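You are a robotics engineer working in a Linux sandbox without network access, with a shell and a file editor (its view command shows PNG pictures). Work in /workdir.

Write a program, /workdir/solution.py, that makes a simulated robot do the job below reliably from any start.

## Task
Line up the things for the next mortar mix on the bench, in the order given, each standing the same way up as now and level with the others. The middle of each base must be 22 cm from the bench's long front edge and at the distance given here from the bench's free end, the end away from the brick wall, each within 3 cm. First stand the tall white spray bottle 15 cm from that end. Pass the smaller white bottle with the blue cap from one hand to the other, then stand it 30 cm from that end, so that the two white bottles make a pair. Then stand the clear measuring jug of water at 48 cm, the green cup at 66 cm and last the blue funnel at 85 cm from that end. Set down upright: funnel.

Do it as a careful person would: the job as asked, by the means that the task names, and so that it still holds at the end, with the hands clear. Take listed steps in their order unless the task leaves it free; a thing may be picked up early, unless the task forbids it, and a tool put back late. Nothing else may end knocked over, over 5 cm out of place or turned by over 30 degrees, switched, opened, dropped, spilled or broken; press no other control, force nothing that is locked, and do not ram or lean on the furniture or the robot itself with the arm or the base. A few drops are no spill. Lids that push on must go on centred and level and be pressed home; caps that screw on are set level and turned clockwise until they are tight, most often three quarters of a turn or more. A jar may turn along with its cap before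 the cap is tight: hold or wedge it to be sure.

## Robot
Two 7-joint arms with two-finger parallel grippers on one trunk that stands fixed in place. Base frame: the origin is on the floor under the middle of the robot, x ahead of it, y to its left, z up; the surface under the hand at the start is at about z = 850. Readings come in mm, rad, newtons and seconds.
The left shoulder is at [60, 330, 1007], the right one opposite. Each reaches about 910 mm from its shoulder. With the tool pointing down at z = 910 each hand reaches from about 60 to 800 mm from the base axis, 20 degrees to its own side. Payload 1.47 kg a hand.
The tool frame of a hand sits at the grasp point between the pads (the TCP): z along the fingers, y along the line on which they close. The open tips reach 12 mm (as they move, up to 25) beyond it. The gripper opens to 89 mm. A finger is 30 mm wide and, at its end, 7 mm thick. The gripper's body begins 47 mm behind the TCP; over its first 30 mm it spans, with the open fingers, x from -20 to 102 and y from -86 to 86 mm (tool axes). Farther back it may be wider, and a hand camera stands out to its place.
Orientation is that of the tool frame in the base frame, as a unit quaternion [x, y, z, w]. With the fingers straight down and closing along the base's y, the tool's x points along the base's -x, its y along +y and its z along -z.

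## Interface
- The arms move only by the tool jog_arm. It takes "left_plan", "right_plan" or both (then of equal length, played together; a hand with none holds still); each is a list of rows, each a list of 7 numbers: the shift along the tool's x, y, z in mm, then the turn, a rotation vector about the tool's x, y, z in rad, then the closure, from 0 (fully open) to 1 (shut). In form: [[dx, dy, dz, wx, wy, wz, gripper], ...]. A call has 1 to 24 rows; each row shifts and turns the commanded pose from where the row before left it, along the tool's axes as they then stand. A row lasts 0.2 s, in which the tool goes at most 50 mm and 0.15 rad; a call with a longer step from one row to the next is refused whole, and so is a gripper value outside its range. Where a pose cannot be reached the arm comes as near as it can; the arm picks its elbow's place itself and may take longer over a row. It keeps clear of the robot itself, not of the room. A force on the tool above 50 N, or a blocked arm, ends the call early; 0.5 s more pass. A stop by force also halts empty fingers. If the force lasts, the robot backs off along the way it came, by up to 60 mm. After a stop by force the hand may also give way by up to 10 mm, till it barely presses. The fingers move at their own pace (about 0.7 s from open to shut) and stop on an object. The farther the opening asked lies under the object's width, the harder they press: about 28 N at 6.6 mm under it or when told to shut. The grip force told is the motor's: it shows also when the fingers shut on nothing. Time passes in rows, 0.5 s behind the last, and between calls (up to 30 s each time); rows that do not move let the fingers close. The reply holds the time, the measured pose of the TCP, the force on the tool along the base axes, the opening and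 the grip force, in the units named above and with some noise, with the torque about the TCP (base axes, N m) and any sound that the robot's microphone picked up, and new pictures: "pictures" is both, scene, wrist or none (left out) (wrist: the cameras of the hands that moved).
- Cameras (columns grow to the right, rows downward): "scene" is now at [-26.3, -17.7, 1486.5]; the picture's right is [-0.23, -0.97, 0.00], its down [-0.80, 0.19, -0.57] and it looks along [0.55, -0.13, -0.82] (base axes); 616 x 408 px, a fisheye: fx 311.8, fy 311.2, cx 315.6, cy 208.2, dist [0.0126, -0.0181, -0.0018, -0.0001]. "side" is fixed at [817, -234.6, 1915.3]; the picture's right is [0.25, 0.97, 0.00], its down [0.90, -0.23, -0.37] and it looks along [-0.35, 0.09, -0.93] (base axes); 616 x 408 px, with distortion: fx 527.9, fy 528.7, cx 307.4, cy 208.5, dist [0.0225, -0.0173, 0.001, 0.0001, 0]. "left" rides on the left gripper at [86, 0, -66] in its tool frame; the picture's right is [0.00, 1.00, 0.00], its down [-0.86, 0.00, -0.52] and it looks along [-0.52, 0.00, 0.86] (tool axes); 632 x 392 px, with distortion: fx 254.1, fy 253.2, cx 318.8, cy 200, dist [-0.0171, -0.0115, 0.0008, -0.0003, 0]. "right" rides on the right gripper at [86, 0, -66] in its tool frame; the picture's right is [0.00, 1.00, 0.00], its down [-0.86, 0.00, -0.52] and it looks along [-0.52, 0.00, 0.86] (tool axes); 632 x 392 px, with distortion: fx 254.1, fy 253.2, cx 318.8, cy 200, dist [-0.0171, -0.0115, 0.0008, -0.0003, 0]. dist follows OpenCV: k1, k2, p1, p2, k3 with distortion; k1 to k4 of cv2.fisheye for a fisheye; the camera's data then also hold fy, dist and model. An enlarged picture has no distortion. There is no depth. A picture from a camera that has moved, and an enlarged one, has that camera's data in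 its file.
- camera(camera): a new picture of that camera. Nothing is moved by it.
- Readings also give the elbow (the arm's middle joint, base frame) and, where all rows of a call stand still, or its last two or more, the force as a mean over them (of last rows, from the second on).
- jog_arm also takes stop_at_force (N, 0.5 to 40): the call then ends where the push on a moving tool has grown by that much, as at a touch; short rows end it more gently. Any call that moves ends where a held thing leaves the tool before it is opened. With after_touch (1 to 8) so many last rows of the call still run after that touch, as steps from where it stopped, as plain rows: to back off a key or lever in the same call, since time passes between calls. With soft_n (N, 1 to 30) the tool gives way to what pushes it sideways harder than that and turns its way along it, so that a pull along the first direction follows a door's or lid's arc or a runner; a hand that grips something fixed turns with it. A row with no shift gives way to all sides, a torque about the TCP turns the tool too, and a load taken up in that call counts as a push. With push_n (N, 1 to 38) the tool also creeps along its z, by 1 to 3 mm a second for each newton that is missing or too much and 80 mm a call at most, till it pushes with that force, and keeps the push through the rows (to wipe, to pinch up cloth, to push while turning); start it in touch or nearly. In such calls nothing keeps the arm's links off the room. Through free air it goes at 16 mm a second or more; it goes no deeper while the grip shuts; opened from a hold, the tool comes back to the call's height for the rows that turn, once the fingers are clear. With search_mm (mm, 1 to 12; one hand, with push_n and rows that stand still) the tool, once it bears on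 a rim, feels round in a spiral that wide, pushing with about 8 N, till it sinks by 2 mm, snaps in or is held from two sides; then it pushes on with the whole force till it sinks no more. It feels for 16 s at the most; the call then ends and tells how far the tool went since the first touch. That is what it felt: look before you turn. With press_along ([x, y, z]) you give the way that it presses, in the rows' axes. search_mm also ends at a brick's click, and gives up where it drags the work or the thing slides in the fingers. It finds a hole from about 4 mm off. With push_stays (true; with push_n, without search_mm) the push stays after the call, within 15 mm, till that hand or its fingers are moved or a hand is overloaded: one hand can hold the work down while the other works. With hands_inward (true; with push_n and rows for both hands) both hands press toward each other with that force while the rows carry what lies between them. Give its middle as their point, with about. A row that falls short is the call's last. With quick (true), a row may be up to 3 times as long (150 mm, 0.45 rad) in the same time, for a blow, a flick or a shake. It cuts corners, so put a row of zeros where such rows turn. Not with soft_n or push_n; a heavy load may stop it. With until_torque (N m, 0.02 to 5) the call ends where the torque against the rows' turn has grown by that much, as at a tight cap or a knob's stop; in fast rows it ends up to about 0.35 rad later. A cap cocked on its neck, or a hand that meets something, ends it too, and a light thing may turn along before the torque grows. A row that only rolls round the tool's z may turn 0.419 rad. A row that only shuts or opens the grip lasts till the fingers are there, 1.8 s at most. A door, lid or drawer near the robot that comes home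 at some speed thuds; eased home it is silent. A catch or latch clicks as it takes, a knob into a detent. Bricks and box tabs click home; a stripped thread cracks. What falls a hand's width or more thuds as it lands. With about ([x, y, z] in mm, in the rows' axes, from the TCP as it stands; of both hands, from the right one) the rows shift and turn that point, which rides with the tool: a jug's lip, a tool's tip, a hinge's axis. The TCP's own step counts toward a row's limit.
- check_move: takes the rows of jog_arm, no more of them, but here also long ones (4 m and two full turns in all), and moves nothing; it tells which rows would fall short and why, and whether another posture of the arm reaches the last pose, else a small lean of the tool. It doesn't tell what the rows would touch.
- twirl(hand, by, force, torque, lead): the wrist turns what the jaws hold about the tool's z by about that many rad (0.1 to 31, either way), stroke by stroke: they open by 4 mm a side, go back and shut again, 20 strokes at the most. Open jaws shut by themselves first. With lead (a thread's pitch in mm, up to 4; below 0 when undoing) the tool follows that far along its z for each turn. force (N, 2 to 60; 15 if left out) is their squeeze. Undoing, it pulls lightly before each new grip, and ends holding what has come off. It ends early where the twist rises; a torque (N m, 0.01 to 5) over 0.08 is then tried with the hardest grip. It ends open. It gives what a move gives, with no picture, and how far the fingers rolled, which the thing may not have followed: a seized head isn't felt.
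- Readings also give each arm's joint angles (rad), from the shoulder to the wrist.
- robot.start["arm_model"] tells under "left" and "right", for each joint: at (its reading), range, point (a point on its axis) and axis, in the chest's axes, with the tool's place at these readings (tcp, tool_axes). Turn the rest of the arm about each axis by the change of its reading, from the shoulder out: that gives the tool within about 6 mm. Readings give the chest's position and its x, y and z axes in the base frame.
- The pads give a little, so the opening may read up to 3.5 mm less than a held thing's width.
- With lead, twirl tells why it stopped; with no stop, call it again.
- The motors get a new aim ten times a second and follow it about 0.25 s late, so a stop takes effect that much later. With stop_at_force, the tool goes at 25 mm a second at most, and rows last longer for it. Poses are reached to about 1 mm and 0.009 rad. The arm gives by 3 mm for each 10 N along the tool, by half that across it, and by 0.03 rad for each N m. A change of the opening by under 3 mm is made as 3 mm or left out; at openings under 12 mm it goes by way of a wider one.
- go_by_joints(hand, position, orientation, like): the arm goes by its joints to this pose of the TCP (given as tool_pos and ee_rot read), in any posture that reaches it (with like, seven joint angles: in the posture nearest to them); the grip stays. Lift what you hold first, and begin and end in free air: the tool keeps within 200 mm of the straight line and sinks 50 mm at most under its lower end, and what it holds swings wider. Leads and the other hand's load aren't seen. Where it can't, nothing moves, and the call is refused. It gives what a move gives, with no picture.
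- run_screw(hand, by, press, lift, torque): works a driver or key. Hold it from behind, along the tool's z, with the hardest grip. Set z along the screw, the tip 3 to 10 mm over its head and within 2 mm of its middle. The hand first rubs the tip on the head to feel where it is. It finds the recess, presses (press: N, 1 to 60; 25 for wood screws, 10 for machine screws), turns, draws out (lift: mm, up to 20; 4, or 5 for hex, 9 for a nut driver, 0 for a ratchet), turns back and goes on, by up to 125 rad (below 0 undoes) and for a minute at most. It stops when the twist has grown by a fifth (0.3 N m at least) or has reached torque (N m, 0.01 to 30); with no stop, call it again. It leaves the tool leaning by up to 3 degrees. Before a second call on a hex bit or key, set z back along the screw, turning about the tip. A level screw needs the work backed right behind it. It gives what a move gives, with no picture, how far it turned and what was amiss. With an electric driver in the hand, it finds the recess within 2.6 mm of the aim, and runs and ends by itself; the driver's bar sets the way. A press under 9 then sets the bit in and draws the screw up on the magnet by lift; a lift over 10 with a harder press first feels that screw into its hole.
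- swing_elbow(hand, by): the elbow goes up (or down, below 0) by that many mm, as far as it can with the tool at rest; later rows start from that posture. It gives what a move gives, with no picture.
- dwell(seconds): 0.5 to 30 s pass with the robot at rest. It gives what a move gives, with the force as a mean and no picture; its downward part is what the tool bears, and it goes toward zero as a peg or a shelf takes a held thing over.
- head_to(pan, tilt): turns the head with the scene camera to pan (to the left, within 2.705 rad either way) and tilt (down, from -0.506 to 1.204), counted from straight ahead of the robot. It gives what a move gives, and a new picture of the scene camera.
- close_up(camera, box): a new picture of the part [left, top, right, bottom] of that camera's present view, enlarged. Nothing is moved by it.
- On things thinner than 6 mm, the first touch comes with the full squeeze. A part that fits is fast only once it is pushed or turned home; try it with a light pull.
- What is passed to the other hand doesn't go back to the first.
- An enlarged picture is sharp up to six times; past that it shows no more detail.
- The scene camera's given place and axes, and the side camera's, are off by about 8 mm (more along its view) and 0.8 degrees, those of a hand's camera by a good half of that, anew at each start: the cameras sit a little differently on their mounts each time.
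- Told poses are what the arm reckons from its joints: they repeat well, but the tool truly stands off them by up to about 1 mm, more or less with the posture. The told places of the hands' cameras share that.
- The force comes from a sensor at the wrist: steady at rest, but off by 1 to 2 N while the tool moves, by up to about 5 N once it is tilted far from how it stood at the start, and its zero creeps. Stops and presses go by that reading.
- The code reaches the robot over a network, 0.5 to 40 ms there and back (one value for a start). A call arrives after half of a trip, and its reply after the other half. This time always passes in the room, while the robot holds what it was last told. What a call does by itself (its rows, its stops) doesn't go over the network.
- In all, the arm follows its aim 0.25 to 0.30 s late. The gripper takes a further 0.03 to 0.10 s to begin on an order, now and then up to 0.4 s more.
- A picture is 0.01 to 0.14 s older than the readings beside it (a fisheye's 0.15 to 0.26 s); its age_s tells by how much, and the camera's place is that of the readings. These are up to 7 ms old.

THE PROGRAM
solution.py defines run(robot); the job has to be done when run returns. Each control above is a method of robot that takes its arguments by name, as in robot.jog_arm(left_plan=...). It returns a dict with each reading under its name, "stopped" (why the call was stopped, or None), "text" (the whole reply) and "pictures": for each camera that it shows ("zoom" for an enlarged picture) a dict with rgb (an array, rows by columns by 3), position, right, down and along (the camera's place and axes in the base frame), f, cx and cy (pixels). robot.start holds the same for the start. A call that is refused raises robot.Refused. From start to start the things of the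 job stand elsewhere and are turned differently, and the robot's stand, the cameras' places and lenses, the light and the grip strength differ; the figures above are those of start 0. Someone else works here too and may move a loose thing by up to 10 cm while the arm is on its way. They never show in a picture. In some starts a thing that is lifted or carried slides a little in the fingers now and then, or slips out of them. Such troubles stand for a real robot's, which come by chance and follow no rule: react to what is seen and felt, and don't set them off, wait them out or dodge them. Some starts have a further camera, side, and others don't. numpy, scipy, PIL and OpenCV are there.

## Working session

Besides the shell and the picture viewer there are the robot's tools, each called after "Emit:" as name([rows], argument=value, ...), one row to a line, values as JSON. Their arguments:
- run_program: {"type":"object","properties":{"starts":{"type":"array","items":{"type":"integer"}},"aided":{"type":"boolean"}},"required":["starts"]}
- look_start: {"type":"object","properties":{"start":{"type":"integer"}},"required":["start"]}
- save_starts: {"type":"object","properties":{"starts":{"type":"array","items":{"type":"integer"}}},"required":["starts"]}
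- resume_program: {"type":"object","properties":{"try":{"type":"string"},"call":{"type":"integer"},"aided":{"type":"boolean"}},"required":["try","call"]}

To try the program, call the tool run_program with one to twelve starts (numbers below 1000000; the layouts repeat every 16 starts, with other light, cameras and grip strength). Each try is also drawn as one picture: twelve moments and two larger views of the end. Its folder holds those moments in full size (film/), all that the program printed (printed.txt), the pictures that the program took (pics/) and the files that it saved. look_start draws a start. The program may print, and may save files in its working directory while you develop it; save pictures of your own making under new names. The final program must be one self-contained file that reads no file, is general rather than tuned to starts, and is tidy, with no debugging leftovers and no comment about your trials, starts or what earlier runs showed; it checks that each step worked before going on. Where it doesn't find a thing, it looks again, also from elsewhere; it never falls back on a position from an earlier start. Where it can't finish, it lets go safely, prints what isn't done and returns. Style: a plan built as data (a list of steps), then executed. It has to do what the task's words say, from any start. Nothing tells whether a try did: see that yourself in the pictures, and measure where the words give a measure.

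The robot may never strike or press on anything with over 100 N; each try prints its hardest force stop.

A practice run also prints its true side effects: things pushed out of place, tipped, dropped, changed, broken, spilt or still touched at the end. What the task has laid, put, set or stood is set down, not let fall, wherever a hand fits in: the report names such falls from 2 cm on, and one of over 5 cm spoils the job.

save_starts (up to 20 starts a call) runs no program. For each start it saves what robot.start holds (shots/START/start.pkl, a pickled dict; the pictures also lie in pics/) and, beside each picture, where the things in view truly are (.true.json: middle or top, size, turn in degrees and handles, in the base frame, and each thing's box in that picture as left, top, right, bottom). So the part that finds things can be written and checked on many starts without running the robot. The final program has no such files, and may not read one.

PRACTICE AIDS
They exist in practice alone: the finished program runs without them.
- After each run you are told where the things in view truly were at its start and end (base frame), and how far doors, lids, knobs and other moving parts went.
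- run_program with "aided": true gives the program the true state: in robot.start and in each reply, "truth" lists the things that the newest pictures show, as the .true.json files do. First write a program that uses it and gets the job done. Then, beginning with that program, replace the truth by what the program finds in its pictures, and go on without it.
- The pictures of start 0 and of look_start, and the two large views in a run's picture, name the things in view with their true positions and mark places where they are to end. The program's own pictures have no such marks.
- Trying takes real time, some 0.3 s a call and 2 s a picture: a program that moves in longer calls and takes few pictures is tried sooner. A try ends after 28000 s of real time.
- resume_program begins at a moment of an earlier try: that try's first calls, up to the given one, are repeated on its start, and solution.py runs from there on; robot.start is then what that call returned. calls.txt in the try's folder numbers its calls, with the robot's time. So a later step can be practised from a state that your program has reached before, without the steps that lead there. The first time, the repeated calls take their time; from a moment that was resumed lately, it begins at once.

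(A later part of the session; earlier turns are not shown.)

```bash
cd /workdir; ls -la . src dev runs; wc -l src/*; cat src/10_head.py src/20_shapes.py
```

```text
.:
total 40
drwxr-xr-x  8 agent agent 4096 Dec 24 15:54 .
drwxr-xr-x 22 root  root  4096 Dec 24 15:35 ..
drwxr-xr-x  2 agent agent 4096 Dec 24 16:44 dev
drwxr-xr-x  2 agent agent 4096 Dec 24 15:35 pics
drwxr-xr-x 18 agent agent 4096 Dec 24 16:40 runs
drwxr-xr-x 18 agent agent 4096 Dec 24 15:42 shots
-rw-r--r--  1 agent agent 4402 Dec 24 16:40 solution.py
drwxr-xr-x  2 agent agent 4096 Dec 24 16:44 src
drwxr-xr-x  3 agent agent 4096 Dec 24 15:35 start0

dev:
total 21560
drwxr-xr-x 2 agent agent    4096 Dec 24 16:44 .
drwxr-xr-x 8 agent agent    4096 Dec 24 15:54 ..
-rw-r--r-- 1 agent agent   32146 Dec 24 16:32 aided_v1.py
-rw-r--r-- 1 agent agent    3571 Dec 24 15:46 base.py
-rw-r--r-- 1 agent agent    1236 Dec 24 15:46 e1.py
-rw-r--r-- 1 agent agent     541 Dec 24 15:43 lay.py
-rw-r--r-- 1 agent agent    1090 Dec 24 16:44 lib.py
-rw-r--r-- 1 agent agent 2950813 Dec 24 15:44 m_left.png
-rw-r--r-- 1 agent agent 2961147 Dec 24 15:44 m_right.png
-rw-r--r-- 1 agent agent 2721738 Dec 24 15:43 m_scene0.png
-rw-r--r-- 1 agent agent 2761549 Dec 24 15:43 m_scene1.png
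-rw-r--r-- 1 agent agent 2773907 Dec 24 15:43 m_side0.png
-rw-r--r-- 1 agent agent 2707599 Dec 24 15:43 m_side1.png
-rw-r--r-- 1 agent agent     912 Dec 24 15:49 mont.py
-rw-r--r-- 1 agent agent 4247158 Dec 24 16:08 o.png
-rw-r--r-- 1 agent agent  866159 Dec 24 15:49 o2.png
-rw-r--r-- 1 agent agent    1334 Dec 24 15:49 rect.py
-rw-r--r-- 1 agent agent     571 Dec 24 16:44 t_cal.py

runs:
total 72
drwxr-xr-x 18 agent agent 4096 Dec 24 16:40 .
drwxr-xr-x  8 agent agent 4096 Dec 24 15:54 ..
drwxr-xr-x  3 agent agent 4096 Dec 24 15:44 002_start14
drwxr-xr-x  4 agent agent 4096 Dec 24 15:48 003_start5
drwxr-xr-x  4 agent agent 4096 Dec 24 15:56 004_start0
drwxr-xr-x  4 agent agent 4096 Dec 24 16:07 005_start0
drwxr-xr-x  4 agent agent 4096 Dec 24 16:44 006_start11
drwxr-xr-x  4 agent agent 4096 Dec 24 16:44 006_start14
drwxr-xr-x  4 agent agent 4096 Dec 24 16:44 006_start21
drwxr-xr-x  4 agent agent 4096 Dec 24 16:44 006_start38
drwxr-xr-x  4 agent agent 4096 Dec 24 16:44 007_start21
drwxr-xr-x  4 agent agent 4096 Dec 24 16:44 007_start30
drwxr-xr-x  4 agent agent 4096 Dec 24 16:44 007_start43
drwxr-xr-x  4 agent agent 4096 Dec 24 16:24 007_start51
drwxr-xr-x  4 agent agent 4096 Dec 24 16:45 007_start56
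drwxr-xr-x  4 agent agent 4096 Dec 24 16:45 007_start63
drwxr-xr-x  4 agent agent 4096 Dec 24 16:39 008_start56
drwxr-xr-x  3 agent agent 4096 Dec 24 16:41 009_start56

src:
total 64
drwxr-xr-x 2 agent agent  4096 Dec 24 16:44 .
drwxr-xr-x 8 agent agent  4096 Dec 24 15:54 ..
-rw-r--r-- 1 agent agent  2923 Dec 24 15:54 10_head.py
-rw-r--r-- 1 agent agent  4896 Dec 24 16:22 20_shapes.py
-rw-r--r-- 1 agent agent  5020 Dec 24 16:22 30_arms.py
-rw-r--r-- 1 agent agent  3002 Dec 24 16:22 40_truth.py
-rw-r--r-- 1 agent agent  8474 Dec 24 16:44 40_views.py
-rw-r--r-- 1 agent agent  3793 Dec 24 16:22 50_routes.py
-rw-r--r-- 1 agent agent 11726 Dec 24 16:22 60_job.py
-rw-r--r-- 1 agent agent   786 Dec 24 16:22 90_time.py
  109 src/10_head.py
  118 src/20_shapes.py
  113 src/30_arms.py
   51 src/40_truth.py
  175 src/40_views.py
   82 src/50_routes.py
  258 src/60_job.py
   17 src/90_time.py
  923 total
"""Line up the things for a mortar mix along the bench.

Units are mm, N and rad unless a name says otherwise; places are in the robot's base frame.
"""
import itertools
from dataclasses import dataclass, field

import cv2
import numpy as np
from scipy import ndimage, optimize, sparse
from scipy.sparse.csgraph import dijkstra
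from scipy.spatial.transform import Rotation


# ---------------------------------------------------------------- the job

@dataclass(frozen=True)
class Step:
    action: str          # "stand", or "pass" (from one hand to the other, then stand)
    thing: str
    from_end: float      # middle of the base, from the bench's free end


PLAN = [
    Step("stand", "spray bottle", 150),
    Step("pass", "small bottle", 300),
    Step("stand", "jug", 480),
    Step("stand", "cup", 660),
    Step("stand", "funnel", 850),
]
FROM_FRONT = 220         # middle of every base, from the bench's front edge
BENCH_Z = 850.0
UP = np.array([0.0, 0.0, 1.0])


class Trouble(Exception):
    """A move or a look did not work out; the step can be tried again."""


# ---------------------------------------------------------------- poses

def unit(v):
    return v / np.linalg.norm(v, axis=-1, keepdims=True)


def turn(vector):
    return Rotation.from_rotvec(vector).as_matrix()


def flat(angle):
    return np.array([np.cos(angle), np.sin(angle), 0.0])


def wrap(angle, middle=0.0):
    return (angle - middle + np.pi) % (2 * np.pi) - np.pi + middle


@dataclass(frozen=True)
class Pose:
    p: np.ndarray
    R: np.ndarray = field(default_factory=lambda: np.eye(3))

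    def __matmul__(self, other):
        return Pose(self.p + self.R @ other.p, self.R @ other.R)

    def inverse(self):
        return Pose(-self.R.T @ self.p, self.R.T)

    def place(self, points):
        return np.asarray(points) @ self.R.T + self.p

    def shifted(self, by):
        return Pose(self.p + by, self.R)

    def backed(self, distance):
        return self.shifted(-distance * self.R[:, 2])

    def at_height(self, z):
        return Pose(np.array([*self.p[:2], z]), self.R)

    @property
    def yaw(self):
        return np.arctan2(self.R[1, 0], self.R[0, 0])

    @property
    def tilt(self):
        return np.arccos(np.clip(self.R[2, 2], -1, 1))


def standing(x, y, yaw=0.0):
    return Pose(np.array([x, y, BENCH_Z]), turn(yaw * UP))


DOWN = np.diag([1.0, -1.0, -1.0])


def pointing(azimuth, lean=0.0):
    """Tool down with its camera toward azimuth; a lean above 0 swings the fingertips that way."""
    return turn(azimuth * UP) @ DOWN @ turn([0, lean, 0])


def swing_and_twist(R):
    """Split a tool orientation into its lean from straight down and its camera's azimuth."""
    axis = np.cross(-UP, R[:, 2])
    size = np.linalg.norm(axis)
    swing = axis * np.arctan2(size, -R[2, 2]) / size if size > 1e-9 else np.zeros(3)
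    x = turn(-swing) @ R[:, 0]
    return swing, np.arctan2(x[1], x[0])


# ---------------------------------------------------------------- the things and how to hold them
# A solid is an array of rows (x, y, z, radius, half height, rounding): upright cylinders grown by
# a ball.  A thing's own frame has its origin in the middle of its base.

def posts(*rows):
    """Solid from rows (x, bottom, top, radius) that stand along the thing's own x axis."""
    return np.array([[x, 0, (z0 + z1) / 2, r, (z1 - z0) / 2, 0] for x, z0, z1, r in rows], float)


def balls(rows):
    return np.array([[x, y, z, 0, 0, r] for x, y, z, r in rows], float)


def placed(solid, pose):
    solid = solid.copy()
    if pose.tilt > 0.35 and solid[:, 4].any():
        solid = balls((x, y, z + dz, r + 3) for x, y, z, r, h, _ in solid
                      for dz in np.linspace(-1, 1, 1 + int(h // 10)) * max(h - r / 2, 0))
    solid[:, :3] = pose.place(solid[:, :3])
    return solid


def gaps(a, b, shifts=np.zeros((1, 3))):
    """Least distance between solids a and b for each shift of a."""
    if not len(a) or not len(b):
        return np.full(len(shifts), np.inf)
    least = np.full(len(shifts), np.inf)
    for x, y, z, r, h, s in b:
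        d = a[None, :, :3] + shifts[:, None] - (x, y, z)
        across = np.hypot(d[..., 0], d[..., 1]) - a[:, 3] - r
        up = np.abs(d[..., 2]) - a[:, 4] - h
        gap = np.hypot(np.maximum(across, 0), np.maximum(up, 0)) + np.minimum(np.maximum(across, up), 0)
        least = np.minimum(least, (gap - a[:, 5]).min(axis=1) - s)
    return least


def finger_solid(opening):
    tip = 25 - 13 * (opening / 89) ** 2
    return balls((x, side * (opening / 2 + out), z, r) for side in (-1, 1)
                 for x, out, z, r in [(-9, 4, tip - 6, 6), (9, 4, tip - 6, 6), (-8, 6, tip - 20, 8),
                                      (8, 6, tip - 20, 8), (0, 12, tip - 40, 15), (0, 18, tip - 58, 16)])


def palm_solid(opening):
    knuckle = opening / 2 + 22
    return balls([(0, y, -67, 20) for y in (-knuckle, -knuckle / 2, 0, knuckle / 2, knuckle)]
                 + [(0, y, -92, 22) for y in (-knuckle + 6, knuckle - 6)]
                 + [(0, y, -105, 34) for y in (-22, 22)]
                 + [(0, 0, -140, 45), (0, 0, -190, 50), (0, 0, -245, 62)]
                 + [(82, y, -67, 20) for y in (-8, 8)] + [(50, 0, -95, 18)])


def hand_solid(opening):
    return np.vstack([finger_solid(opening), palm_solid(opening)])


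@dataclass(frozen=True)
class Grip:
    tool: Pose           # in the thing's frame
    opening: float       # of the fingers on the way in and out
    width: float         # of what they close on
    cost: float = 0.0


def top_grips(height, width, opening, azimuths, leans):
    return [Grip(Pose(height * UP, pointing(np.radians(a), np.radians(lean))), opening, width,
                 abs(lean) * (0.04 if lean > 0 else 0.06))
            for a in azimuths for lean in leans]


def rim_grips(height, radius, slope, width, azimuths, leans):
    """One finger inside and one outside, both flat against the sloping wall."""
    grips = []
    for a, side, lean in itertools.product(np.radians(azimuths), (-1, 1), leans):
        R = turn(slope * flat(a + np.pi / 2)) @ pointing(a + side * np.pi / 2, np.radians(lean))
        grips.append(Grip(Pose(radius * flat(a) + height * UP, R), 44, width,
                          abs(lean) * (0.04 if lean > 0 else 0.06)))
    return grips


def side_grips(height, width, back, azimuths, leans):
    """Round the body, with the hand's camera underneath."""
    return [Grip(Pose(height * UP + back * flat(np.radians(a)), pointing(np.radians(a), -np.radians(lean))),
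                 89, width) for a in azimuths for lean in leans]


ALL_ROUND = range(0, 360, 15)


@dataclass(frozen=True)
class Kind:
    height: float
    solid: np.ndarray
    grips: list


KINDS = {
    "spray bottle": Kind(
        270, posts((0, 0, 115, 31), (-25, 0, 115, 29), (25, 0, 115, 29), (0, 115, 150, 44), (0, 150, 225, 24),
                   (-42, 188, 270, 15), (-20, 225, 270, 16), (0, 225, 270, 16), (26, 212, 265, 16)),
        top_grips(258, 24, 70, (0, 180), (0, 15, -15, 30, 42))),
    "small bottle": Kind(
        168, posts((0, 0, 118, 36), (0, 118, 135, 31), (0, 135, 168, 20)),
        top_grips(163, 37, 75, ALL_ROUND, (0, 20))),
    "jug": Kind(
        145, posts((0, 0, 70, 55), (0, 70, 145, 60), (-58, 120, 145, 15), (72, 122, 140, 12), (92, 28, 138, 11)),
        rim_grips(123, 56.5, 0.06, 5, [s * a for s in (-1, 1) for a in (45, 60, 75, 90, 105, 120, 135)],
                  (0, 15, 30, 42))),
    "cup": Kind(
        85, posts((0, 0, 40, 46), (0, 40, 85, 52)),
        rim_grips(66, 47.5, 0.134, 4.5, ALL_ROUND, (0, 20))),
    "funnel": Kind(
        125, posts((0, 0, 20, 58), (0, 20, 45, 46), (0, 45, 70, 27), (0, 70, 125, 8), (66, 0, 6, 13)),
        top_grips(102, 18, 60, ALL_ROUND, (0, 20))),
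}
BODY_GRIPS = side_grips(92, 70, 4, ALL_ROUND, (55,))
```

```bash
cd /workdir; cat src/30_arms.py src/40_truth.py src/50_routes.py
```

```text
# ---------------------------------------------------------------- the arms

SIDE = {"left": 1, "right": -1}
OTHER = {"left": "right", "right": "left"}
FULL_OPENING = 89.0
SHOULDER = {hand: np.array([60.0, 330.0 * side, 1007.0]) for hand, side in SIDE.items()}
REST = {hand: Pose(np.array([330.0, 420.0 * side, 1230.0]), pointing(-side * 1.5, 0.4)) for hand, side in SIDE.items()}
SURVEY = {hand: [Pose(np.array([390.0, 260.0 * side, 1230.0]), pointing(np.pi)),
                 Pose(np.array([520.0, 190.0 * side, 1200.0]), pointing(-side * 0.2, 0.4)),
                 REST[hand]] for hand, side in SIDE.items()}


def roll_middle(hand):
    """The camera azimuth at which the wrist is in the middle of its roll."""
    return -SIDE[hand] * 0.7


def strain(hand, pose):
    """Rough cost of a tool pose for an arm; infinite where it is surely out of reach."""
    to_wrist = pose.backed(247).p - SHOULDER[hand]
    along = to_wrist @ pose.R[:, 2]
    stretch = np.hypot(along, np.linalg.norm(to_wrist - along * pose.R[:, 2]) - 76)
    roll = abs(wrap(swing_and_twist(pose.R)[1] - roll_middle(hand)))
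    if not 120 < stretch < 645 or roll > 2.9:
        return np.inf
    outward = unit((pose.p - SHOULDER[hand]) * (1, 1, 0))
    crooked = np.linalg.norm(pose.R[:2, 2]) - pose.R[:, 2] @ outward
    return (max(stretch - 590, 0) * 0.04 + max(260 - stretch, 0) * 0.03 + max(roll - 1.6, 0) ** 2 + 0.1 * roll
            + 8 * crooked ** 2)


def sweep(hand, poses, shift, angle):
    """Poses along a path, at most shift and angle apart; the wrist rolls the way it has room."""
    path = []
    for a, b in itertools.pairwise(poses):
        (swing_a, twist_a), (swing_b, twist_b) = swing_and_twist(a.R), swing_and_twist(b.R)
        twist = wrap(twist_b, roll_middle(hand)) - wrap(twist_a, roll_middle(hand))
        if abs(wrap(twist)) < 0.2:
            twist = wrap(twist)
        count = int(max(np.linalg.norm(b.p - a.p) / shift,
                        (abs(twist) + np.linalg.norm(swing_b - swing_a)) / angle)) + 1
        path += [Pose(a.p + t * (b.p - a.p), turn(swing_a + t * (swing_b - swing_a)) @ pointing(twist_a + t * twist))
                 for t in np.arange(1, count + 1) / count]
    return path


class Arms:
    """The robot's moves and readings."""

    def __init__(self, robot):
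        self.robot = robot
        self.now = robot.start
        self.closure = {hand: 0.0 for hand in SIDE}

    def call(self, control, **arguments):
        try:
            reply = getattr(self.robot, control)(**arguments)
        except self.robot.Refused as refusal:
            raise Trouble(f"{control} was refused: {refusal}") from None
        if "left_tool_pos" in reply:
            self.now = reply
        return reply

    def pose(self, hand):
        return Pose(np.array(self.now[hand + "_tool_pos"], float),
                    Rotation.from_quat(self.now[hand + "_ee_rot"]).as_matrix())

    def opening(self, hand):
        return self.now[hand + "_finger_gap"]

    def force(self, hand):
        return np.array(self.now[hand + "_wrist_force"], float)

    def rows(self, hand, path):
        steps = [a.inverse() @ b for a, b in itertools.pairwise([self.pose(hand), *path])]
        return [[*map(float, s.p), *map(float, Rotation.from_matrix(s.R).as_rotvec()), self.closure[hand]]
                for s in steps]

    def can_follow(self, hand, poses):
        path = sweep(hand, [self.pose(hand), *poses], 5000, 1.2)
        for first in range(len(path), 0, -1):
            if first <= 24:
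                reply = self.call("check_move", **{hand + "_plan": self.rows(hand, path[:first - 1] + path[-1:])})
                return "every row is in reach" in reply["text"]

    def move(self, hand, poses, speed=200, **guard):
        """Follow the poses; returns why the move was stopped, or None."""
        path = sweep(hand, [self.pose(hand), *poses], speed * 0.2, 0.14)
        while path:
            part, path = path[:24], path[24:]
            reply = self.call("jog_arm", **{hand + "_plan": self.rows(hand, part)}, **guard)
            if reply["stopped"]:
                return reply["stopped"]
        return None

    def go(self, hand, poses, speed=200, **guard):
        """Follow the poses to their end, or raise Trouble."""
        stopped = self.move(hand, poses, speed, **guard)
        short = np.linalg.norm(self.pose(hand).p - poses[-1].p)
        if stopped or short > 8:
            raise Trouble(f"the {hand} hand stopped {short:.0f} mm short: {stopped}")

    def fingers(self, hand, opening, rows=1):
        """Open or shut the fingers; more rows do it more slowly."""
        start = 1 - self.opening(hand) / FULL_OPENING
        self.closure[hand] = float(np.clip(1 - opening / FULL_OPENING, 0, 1))
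        closures = np.clip(np.linspace(start, self.closure[hand], rows + 1)[1:], 0, 1)
        self.call("jog_arm", **{hand + "_plan": [[0.0] * 6 + [float(c)] for c in closures]})

    def rest(self, seconds=0.5):
        self.call("dwell", seconds=seconds)


import builtins
def print(*a):
    with open('log.txt', 'a') as f: builtins.print(*a, file=f)

def log(tag, h, arms):
    l = arms.now
    print('  ', tag, 't', l['time'], h, l[h+'_tool_pos'], 'F', l[h+'_wrist_force'], 'T', l[h+'_torque'], 'gap', l[h+'_finger_gap'], l[h+'_gripper_force'], [x for x in l['text'].split('\n') if 'sound' in x or 'heard' in x] or '')

@dataclass(frozen=True)
class Bench:
    corner: np.ndarray
    inward: np.ndarray
    along: np.ndarray
    def point(self, a, b): return self.corner + a * self.inward + b * self.along
    def depth(self, p): return (p - self.corner) @ self.inward
    def in_strip(self, points, start):
        u = (points - self.corner) @ self.inward; v = (points - self.corner) @ self.along
        u0 = (start - self.corner) @ self.inward; v0 = (start - self.corner) @ self.along
        return (u > min(40, u0 - 12)) & (v > min(40, v0 - 12)) & ((u < 270) | ((u < u0 + 15) & (abs(v - v0) < 25)))

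NAMES = {'spray bottle': ('spray bottle', -2.5), 'plasticiser bottle': ('small bottle', 0), 'measuring jug': ('jug', 14.5), 'mixing cup': ('cup', 0), 'funnel': ('funnel', 10)}
class Eyes:
    def __init__(self, arms):
        self.arms = arms; self.poses = {}; self.clutter = np.zeros((0, 6)); self.raw = {}; self.n = 0
        self.take(arms.robot.start); arms.eyes = self
        import pickle; pickle.dump(arms.robot.start, open('start.pkl', 'wb'))
    def take(self, rep):
        for t in rep.get('truth', []):
            if t['name'] == 'front of the bench':
                self.bench = Bench(np.array([t['top'][0] - 130, t['top'][1] + 900, 850.]), np.array([1., 0, 0]), np.array([0, -1., 0]))
            if t['name'] in NAMES:
                n, off = NAMES[t['name']]; yaw = np.radians(t['yaw'])
                p = np.array(t['centre']) - off * flat(yaw); p[2] = t['foot_top_z'][0]
                self.poses[n] = Pose(p, turn(yaw * UP))
                key = (t['centre'], t['yaw'], t['tilt'], t['foot_top_z'])
                if n in self.raw and (np.abs(np.subtract(key[0], self.raw[n][0])).max() > 1.5 or key[2] != self.raw[n][2]): print('      *', n, *key, 't', self.arms.now['time'], 'moved', np.round(np.subtract(key[0], self.raw[n][0])))
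                self.raw[n] = key
    def snap(self, cam):
        import pickle
        rep = self.arms.call('camera', camera=cam); self.take(rep); self.n += 1
        pickle.dump(dict(cam=cam, pic=rep['pictures'][cam], truth=rep['truth'], last={k: v for k, v in self.arms.now.items() if k not in ('pictures', 'truth')}), open(f'v{self.n:03d}.pkl', 'wb'))
    def look(self, hand, name): self.snap(hand)
    def look_round(self):
        self.snap('scene')
        if self.n < 9:
            import pickle
            for k, box in enumerate([[110, 90, 360, 270], [280, 90, 530, 270]]):
                rep = self.arms.call('close_up', camera='scene', box=box)
                pickle.dump(dict(cam='scene', pic=rep['pictures']['zoom'], truth=rep['truth'], last={}), open(f'z{k}.pkl', 'wb'))


# ---------------------------------------------------------------- planning

CARRY_HEIGHT = 30
PASS_HEIGHT = 30
HOVER = 70               # of the tool behind its grip, on the way in and out


@dataclass(frozen=True)
class Hold:
    hand: str
    name: str
    grip: Grip

    def tool(self, thing_pose):
        return thing_pose @ self.grip.tool


def floor_gap(solid):
    return (solid[:, 2] - solid[:, 4] - solid[:, 5]).min() - BENCH_Z


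def way_in_gap(tool, opening, obstacles):
    """Least room round the hand while it comes in along its fingers."""
    shifts = -np.linspace(0, HOVER, 5)[:, None] * tool.R[:, 2]
    return gaps(placed(hand_solid(opening), tool), obstacles, shifts).min()


def crowding(gap):
    return np.inf if gap < 4 else max(40 - gap, 0) ** 2 * 0.004


def free_air_routes(hand, start, goal, opening, obstacles):
    """Routes for an empty hand that keep clear of the obstacles, shortest first."""
    solid = hand_solid(opening)
    routes = [[goal]]
    low = min(start.p[2], goal.p[2])
    for z in np.arange(low + 40, 1290, 40):
        a, b = start.at_height(max(z, start.p[2])), goal.at_height(max(z, goal.p[2]))
        routes += [[a, b, goal], [a, goal], [b, goal]]
        for lead in (a, start):
            for x in (350, 450):
                via = Pose(np.array([x, (start.p[1] + goal.p[1]) / 2, z]), goal.R)
                routes += [[lead, via, b, goal], [lead, via, goal]]
    routes += [[start.at_height(max(1200, start.p[2])), REST[hand], goal.at_height(max(1200, goal.p[2])), goal]]
    routes.sort(key=lambda r: sum(np.linalg.norm(b.p - a.p) for a, b in itertools.pairwise([start, *r])))
    at_ends = min(gaps(placed(solid, pose), obstacles)[0] for pose in (start, goal))
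    for margin in (35, 15):
        for route in routes:
            if any(np.isinf(strain(hand, pose)) for pose in route[:-1] if pose is not start):
                continue
            swept = np.vstack([placed(solid, pose) for pose in sweep(hand, [start, *route], 25, 0.2)])
            if gaps(swept, obstacles)[0] > min(margin, at_ends - 2) and floor_gap(swept) > 10:
                yield route


def level_route(solid, shift, obstacles, allowed):
    """Level shifts that take a solid round the obstacles to the given shift, and the least room on the way."""
    cell = 10.0
    low, high = np.minimum(shift[:2], 0) - 260, np.maximum(shift[:2], 0) + 260
    xs, ys = (np.arange(np.floor(a / cell), np.ceil(b / cell) + 1) * cell for a, b in zip(low, high))
    spots = np.stack([*np.meshgrid(xs, ys, indexing="ij"), np.zeros((len(xs), len(ys)))], axis=-1).reshape(-1, 3)
    room = np.where(allowed(spots), gaps(solid, obstacles, spots), -1.0)
    toll = 1 + np.clip(40 - room, 0, 40) ** 2 / 60 + 400 * (room < 6)
    index = np.arange(len(spots)).reshape(len(xs), len(ys))
    first, second = [], []
    for i, j in [(0, 1), (1, 0), (1, 1), (1, -1), (1, 2), (2, 1), (1, -2), (2, -1)]:
        part = index[:len(xs) - i, max(-j, 0):len(ys) - max(j, 0)].ravel()
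        first.append(part)
        second.append(part + i * len(ys) + j)
    first, second = np.concatenate(first), np.concatenate(second)
    length = np.linalg.norm(spots[first] - spots[second], axis=1) * (toll[first] + toll[second])
    source, node = (int(np.linalg.norm(spots[:, :2] - end, axis=1).argmin()) for end in ((0, 0), shift[:2]))
    graph = sparse.csr_matrix((length, (first, second)), shape=(len(spots),) * 2)
    before = dijkstra(graph, directed=False, indices=source, return_predecessors=True)[1]
    nodes = [node]
    while nodes[-1] != source:
        nodes.append(before[nodes[-1]])
    line = np.float32(spots[nodes[::-1], :2])
    corners = cv2.approxPolyDP(line[:, None], 4.0, False)[1:-1, 0]
    return [np.array([*c, 0.0]) for c in corners] + [shift], room[nodes].min()
```

```bash
cd /workdir; cat src/60_job.py src/90_time.py
```

```text
# ---------------------------------------------------------------- doing the job

CLOSE_ENOUGH = 12        # between a base's middle and its goal
TRIES = 6


class Job:
    def __init__(self, robot):
        self.arms = Arms(robot)
        self.eyes = Eyes(self.arms)
        self.holds = {}
        self.taker = {}      # things that have been passed on, and the hand they went to

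    # ---- what is where

    def goal(self, step):
        return self.eyes.bench.point(FROM_FRONT, step.from_end)

    def is_done(self, step):
        pose = self.eyes.poses[step.thing]
        return (pose.tilt < 0.1 and np.linalg.norm((pose.p - self.goal(step))[:2]) < CLOSE_ENOUGH
                and (step.action != "pass" or step.thing in self.taker))

    def obstacles(self, *ignored):
        solids = [placed(KINDS[name].solid, pose) for name, pose in self.eyes.poses.items() if name not in ignored]
        return np.vstack([*solids, self.eyes.clutter])

    def hands_for(self, name, spot):
        if name in self.taker:
            return [self.taker[name]]
        return sorted(SIDE, key=lambda hand: -SIDE[hand] * spot[1])

    # ---- empty hands

    def travel(self, hand, goal, extra=()):
        arms = self.arms
        routes = free_air_routes(hand, arms.pose(hand), goal, arms.opening(hand), np.vstack([self.obstacles(), *extra]))
        for route in itertools.islice(routes, 12):
            if arms.can_follow(hand, route):
                return arms.go(hand, route)
        raise Trouble(f"the {hand} hand has no free way")

    def park(self, hand):
        if np.linalg.norm(self.arms.pose(hand).p - REST[hand].p) > 20:
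            self.travel(hand, REST[hand])

    # ---- picking up

    def ranked_holds(self, name, hands, target):
        pose, others = self.eyes.poses[name], self.obstacles(name)
        ranked = []
        for order, hand in enumerate(hands):
            for grip in KINDS[name].grips:
                tools = [pose @ grip.tool, Pose(target, pose.R) @ grip.tool]
                cost = grip.cost + 3 * order + sum(max(strain(hand, t), strain(hand, t.backed(HOVER))) for t in tools)
                if np.isfinite(cost):
                    cost += sum(crowding(way_in_gap(t, grip.opening, others)) for t in tools)
                    ranked.append((cost, Hold(hand, name, grip), tools))
        ranked.sort(key=lambda entry: entry[0])
        return [(hold, tools) for cost, hold, tools in ranked if np.isfinite(cost)]

    def can_carry(self, hold, target):
        pose, lift = self.eyes.poses[hold.name], CARRY_HEIGHT * UP
        pick, drop = hold.tool(pose), hold.tool(Pose(target, pose.R))
        return self.arms.can_follow(hold.hand, [pick.backed(HOVER), pick, pick.shifted(lift), drop.shifted(lift),
                                                drop, drop.backed(HOVER)])

    def choose_hold(self, name, hands, target):
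        for hold, _ in self.ranked_holds(name, hands, target)[:25]:
            self.park(OTHER[hold.hand])
            if self.can_carry(hold, target):
                print('   hold', hold.hand, np.round(np.degrees(swing_and_twist(hold.tool(self.eyes.poses[name]).R)[1])), hold.grip.cost, np.round(self.eyes.poses[name].R @ hold.grip.tool.p))
                return hold
        raise Trouble(f"no hand can take the {name}")

    def pick(self, hold):
        arms, eyes, hand, name = self.arms, self.eyes, hold.hand, hold.name
        aim = eyes.poses[name]
        arms.fingers(hand, hold.grip.opening)
        self.travel(hand, hold.tool(aim).backed(HOVER))
        eyes.look(hand, name)
        if np.linalg.norm(eyes.poses[name].p - aim.p) > 15:
            raise Trouble(f"the {name} is not where it was")
        aim = eyes.poses[name]
        tool = hold.tool(aim)
        stopped = arms.move(hand, [tool.backed(HOVER), tool], 60, stop_at_force=6)
        eyes.look(hand, name)
        if stopped or np.linalg.norm(eyes.poses[name].p - aim.p) > 6:
            arms.move(hand, [tool.backed(HOVER)], 100)
            raise Trouble(f"the {name} is not between the fingers ({stopped})")
        arms.fingers(hand, 0)
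        self.holds[hand] = hold
        log('gripped', hand, arms)
        arms.move(hand, [tool.shifted(CARRY_HEIGHT * UP)], 50)
        self.check_held(hold)

    def check_held(self, hold):
        log('held', hold.hand, self.arms)
        self.eyes.look(hold.hand, hold.name)
        if self.eyes.poses[hold.name].p[2] < BENCH_Z + 4 or self.arms.opening(hold.hand) < hold.grip.width - 4:
            self.arms.rest(); log('later', hold.hand, self.arms)
            self.arms.rest(); log('later', hold.hand, self.arms)
            raise Trouble(f"the {hold.name} slipped out of the {hold.hand} hand")

    # ---- carrying and setting down

    def carry(self, hold, target):
        arms, hand, name = self.arms, hold.hand, hold.name
        tool, pose = arms.pose(hand), self.eyes.poses[name]
        solid = np.vstack([placed(hand_solid(hold.grip.width), tool), placed(KINDS[name].solid, pose)])
        shift = (target - pose.p) * (1, 1, 0)
        for rise in (0, 70, 130, 170):
            shifts, room = level_route(solid + (0, 0, rise, 0, 0, 0), shift, self.obstacles(name),
                                       lambda spots: self.eyes.bench.in_strip(pose.p + spots, pose.p))
            route = [tool.shifted(s + rise * UP) for s in [np.zeros(3), *shifts]] + [tool.shifted(shift)]
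            print('   route', rise, round(room), len(shifts))
            if room >= 8 and arms.can_follow(hand, route):
                path = sweep(hand, [tool, *route], 20, 1)
                for i in range(0, len(path), 6):
                    stopped = arms.move(hand, path[i:i + 6], 110)
                    log('seg', hand, arms)
                    if stopped or self.eyes.poses[name].p[2] < BENCH_Z + 4:
                        break
                self.check_held(hold)
                if stopped:
                    continue
                return
        self.set_down(hold)
        raise Trouble(f"no free way for the {name}")

    def set_down(self, hold):
        arms, hand = self.arms, hold.hand
        tool, pose = arms.pose(hand), self.eyes.poses[hold.name]
        stopped = arms.move(hand, [tool.shifted((BENCH_Z - pose.p[2] - 5) * UP)], 25, stop_at_force=3)
        log(f'down {bool(stopped)}', hand, arms)
        self.let_go(hold)

    def let_go(self, hold):
        arms, hand = self.arms, hold.hand
        arms.fingers(hand, hold.grip.opening)
        self.holds.pop(hand, None)
        arms.move(hand, [arms.pose(hand).backed(HOVER)], 150)
        self.eyes.look(hand, hold.name)

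    # ---- the steps

    def stand(self, step):
        target = self.goal(step)
        hold = self.choose_hold(step.thing, self.hands_for(step.thing, (self.eyes.poses[step.thing].p + target) / 2), target)
        self.pick(hold)
        self.carry(hold, target)
        self.set_down(hold)

    def ranked_meetings(self, name, giver, target):
        """Ways to pass a thing: the giver's hold, where the hands meet, and the taker's hold."""
        pose, others, taker = self.eyes.poses[name], self.obstacles(name), OTHER[giver]

        def cost(hand, grip, at):
            tool = at @ grip.tool
            effort = max(strain(hand, tool), strain(hand, tool.backed(HOVER)))
            return effort if np.isinf(effort) else effort + crowding(way_in_gap(tool, grip.opening, others))

        firsts = [(3 * g.cost + cost(giver, g, pose), g) for g in KINDS[name].grips]
        seconds = [(cost(taker, g, Pose(target, pose.R)), g) for g in BODY_GRIPS]
        firsts, seconds = ([(c, g) for c, g in grips if np.isfinite(c)] for grips in (firsts, seconds))
        apart = [[crowding(way_in_gap(second.tool, second.opening, placed(hand_solid(first.opening), first.tool)))
                  for _, second in seconds] for _, first in firsts]
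        ranked = []
        for x, y in itertools.product(range(400, 680, 40), range(-200, 250, 50)):
            at = Pose(np.array([x, y, BENCH_Z + PASS_HEIGHT]), pose.R)
            room = gaps(placed(KINDS[name].solid, at.at_height(BENCH_Z)), others)[0]
            if room < 30 or not 70 < self.eyes.bench.depth(at.p) < 250 or not firsts or not seconds:
                continue
            total = (np.array(apart) + np.array([[c + cost(giver, g, at)] for c, g in firsts])
                     + np.array([c + cost(taker, g, at) for c, g in seconds]) + np.linalg.norm(at.p - target) / 400)
            for i in np.argsort(total.min(axis=1))[:2]:
                takes = [Hold(taker, name, seconds[j][1]) for j in np.argsort(total[i]) if np.isfinite(total[i, j])]
                if takes:
                    ranked.append((total[i].min(), Hold(giver, name, firsts[i][1]), at.p, takes))
        return [entry[1:] for entry in sorted(ranked, key=lambda entry: entry[0])]

    def pass_on(self, step):
        arms, eyes, name = self.arms, self.eyes, step.thing
        if name in self.taker:
            return self.stand(step)
        target = self.goal(step)
        giver = self.hands_for(name, eyes.poses[name].p)[0]
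        taker = OTHER[giver]
        self.park(taker)
        for first, meeting, takes in self.ranked_meetings(name, giver, target)[:20]:
            if self.can_carry(first, meeting):
                break
        else:
            raise Trouble("the hands cannot meet")
        print('   meeting', meeting, np.round(np.degrees([swing_and_twist((eyes.poses[name] @ h.grip.tool).R)[1] for h in (first, takes[0])])), first.grip.cost)
        self.pick(first)
        self.carry(first, meeting)
        pose = eyes.poses[name]
        for second in takes[:6]:
            tool = second.tool(pose)
            if arms.can_follow(taker, [tool.backed(HOVER).at_height(1150), tool.backed(HOVER), tool]):
                break
        else:
            raise Trouble("the other hand cannot get there")
        arms.fingers(taker, 89)
        self.travel(taker, tool.backed(HOVER), [placed(hand_solid(37), arms.pose(giver))])
        eyes.look(taker, name)
        tool = second.tool(eyes.poses[name])
        arms.go(taker, [tool.backed(45)], 100)
        arms.go(taker, [tool], 60, stop_at_force=6)
        eyes.look(taker, name)
        arms.fingers(taker, 0)
        log('both', taker, arms); log('both', giver, arms)
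        self.holds[taker] = second
        arms.fingers(giver, first.grip.opening)
        self.holds.pop(giver)
        self.taker[name] = taker
        arms.go(giver, [arms.pose(giver).backed(HOVER)], 150)
        self.check_held(second)
        self.park(giver)
        self.carry(second, target)

        self.set_down(second)

    def do(self, step):
        for _ in range(TRIES):
            try:
                self.eyes.look_round()
                if self.is_done(step):
                    return True
                {"stand": self.stand, "pass": self.pass_on}[step.action](step)
            except Trouble as trouble:
                print(f"{step.thing}: {trouble}")
                for hold in list(self.holds.values()):
                    self.set_down(hold)
        return False


def run(robot):
    job = Job(robot)
    job.arms.call("head_to", pan=-0.12, tilt=0.85)
    for hand in SIDE:
        job.arms.go(hand, [job.arms.pose(hand).at_height(1230)])
    for hand, side in SIDE.items():
        for pose in SURVEY[hand]:
            job.arms.go(hand, [pose], 250)
            job.eyes.snap(hand)
    for step in PLAN:
        print('==', step.thing)
        if not job.do(step):
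            print('not done', step)
            break
    for hand in SIDE:
        job.park(hand)
    job.eyes.look_round()
    for step in PLAN:
        print(step.thing, np.round(job.eyes.poses[step.thing].p - job.goal(step), 1))

import time as _t, collections as _c
_T=_c.defaultdict(lambda:[0,0.]); _call=Arms.call; _run=run
def _timed(self, control, **a):
    t=_t.perf_counter()
    try:
        r = _call(self, control, **a)
        if control == 'jog_arm' and hasattr(self, 'eyes'): self.eyes.take(r)
        if r.get('stopped') and 'as much as was asked' not in r['stopped']: print('   STOP', r['stopped'])
        if control == 'check_move' and 'every row' not in r['text']: print('   check', r['text'][:130])
        return r
    finally: _T[control][0]+=1; _T[control][1]+=_t.perf_counter()-t
Arms.call=_timed
def run(robot):
    t=_t.perf_counter()
    try: _run(robot)
    finally: print('real', round(_t.perf_counter()-t), 'cpu', round(_t.process_time()), {k:(v[0],round(v[1])) for k,v in _T.items()})
```

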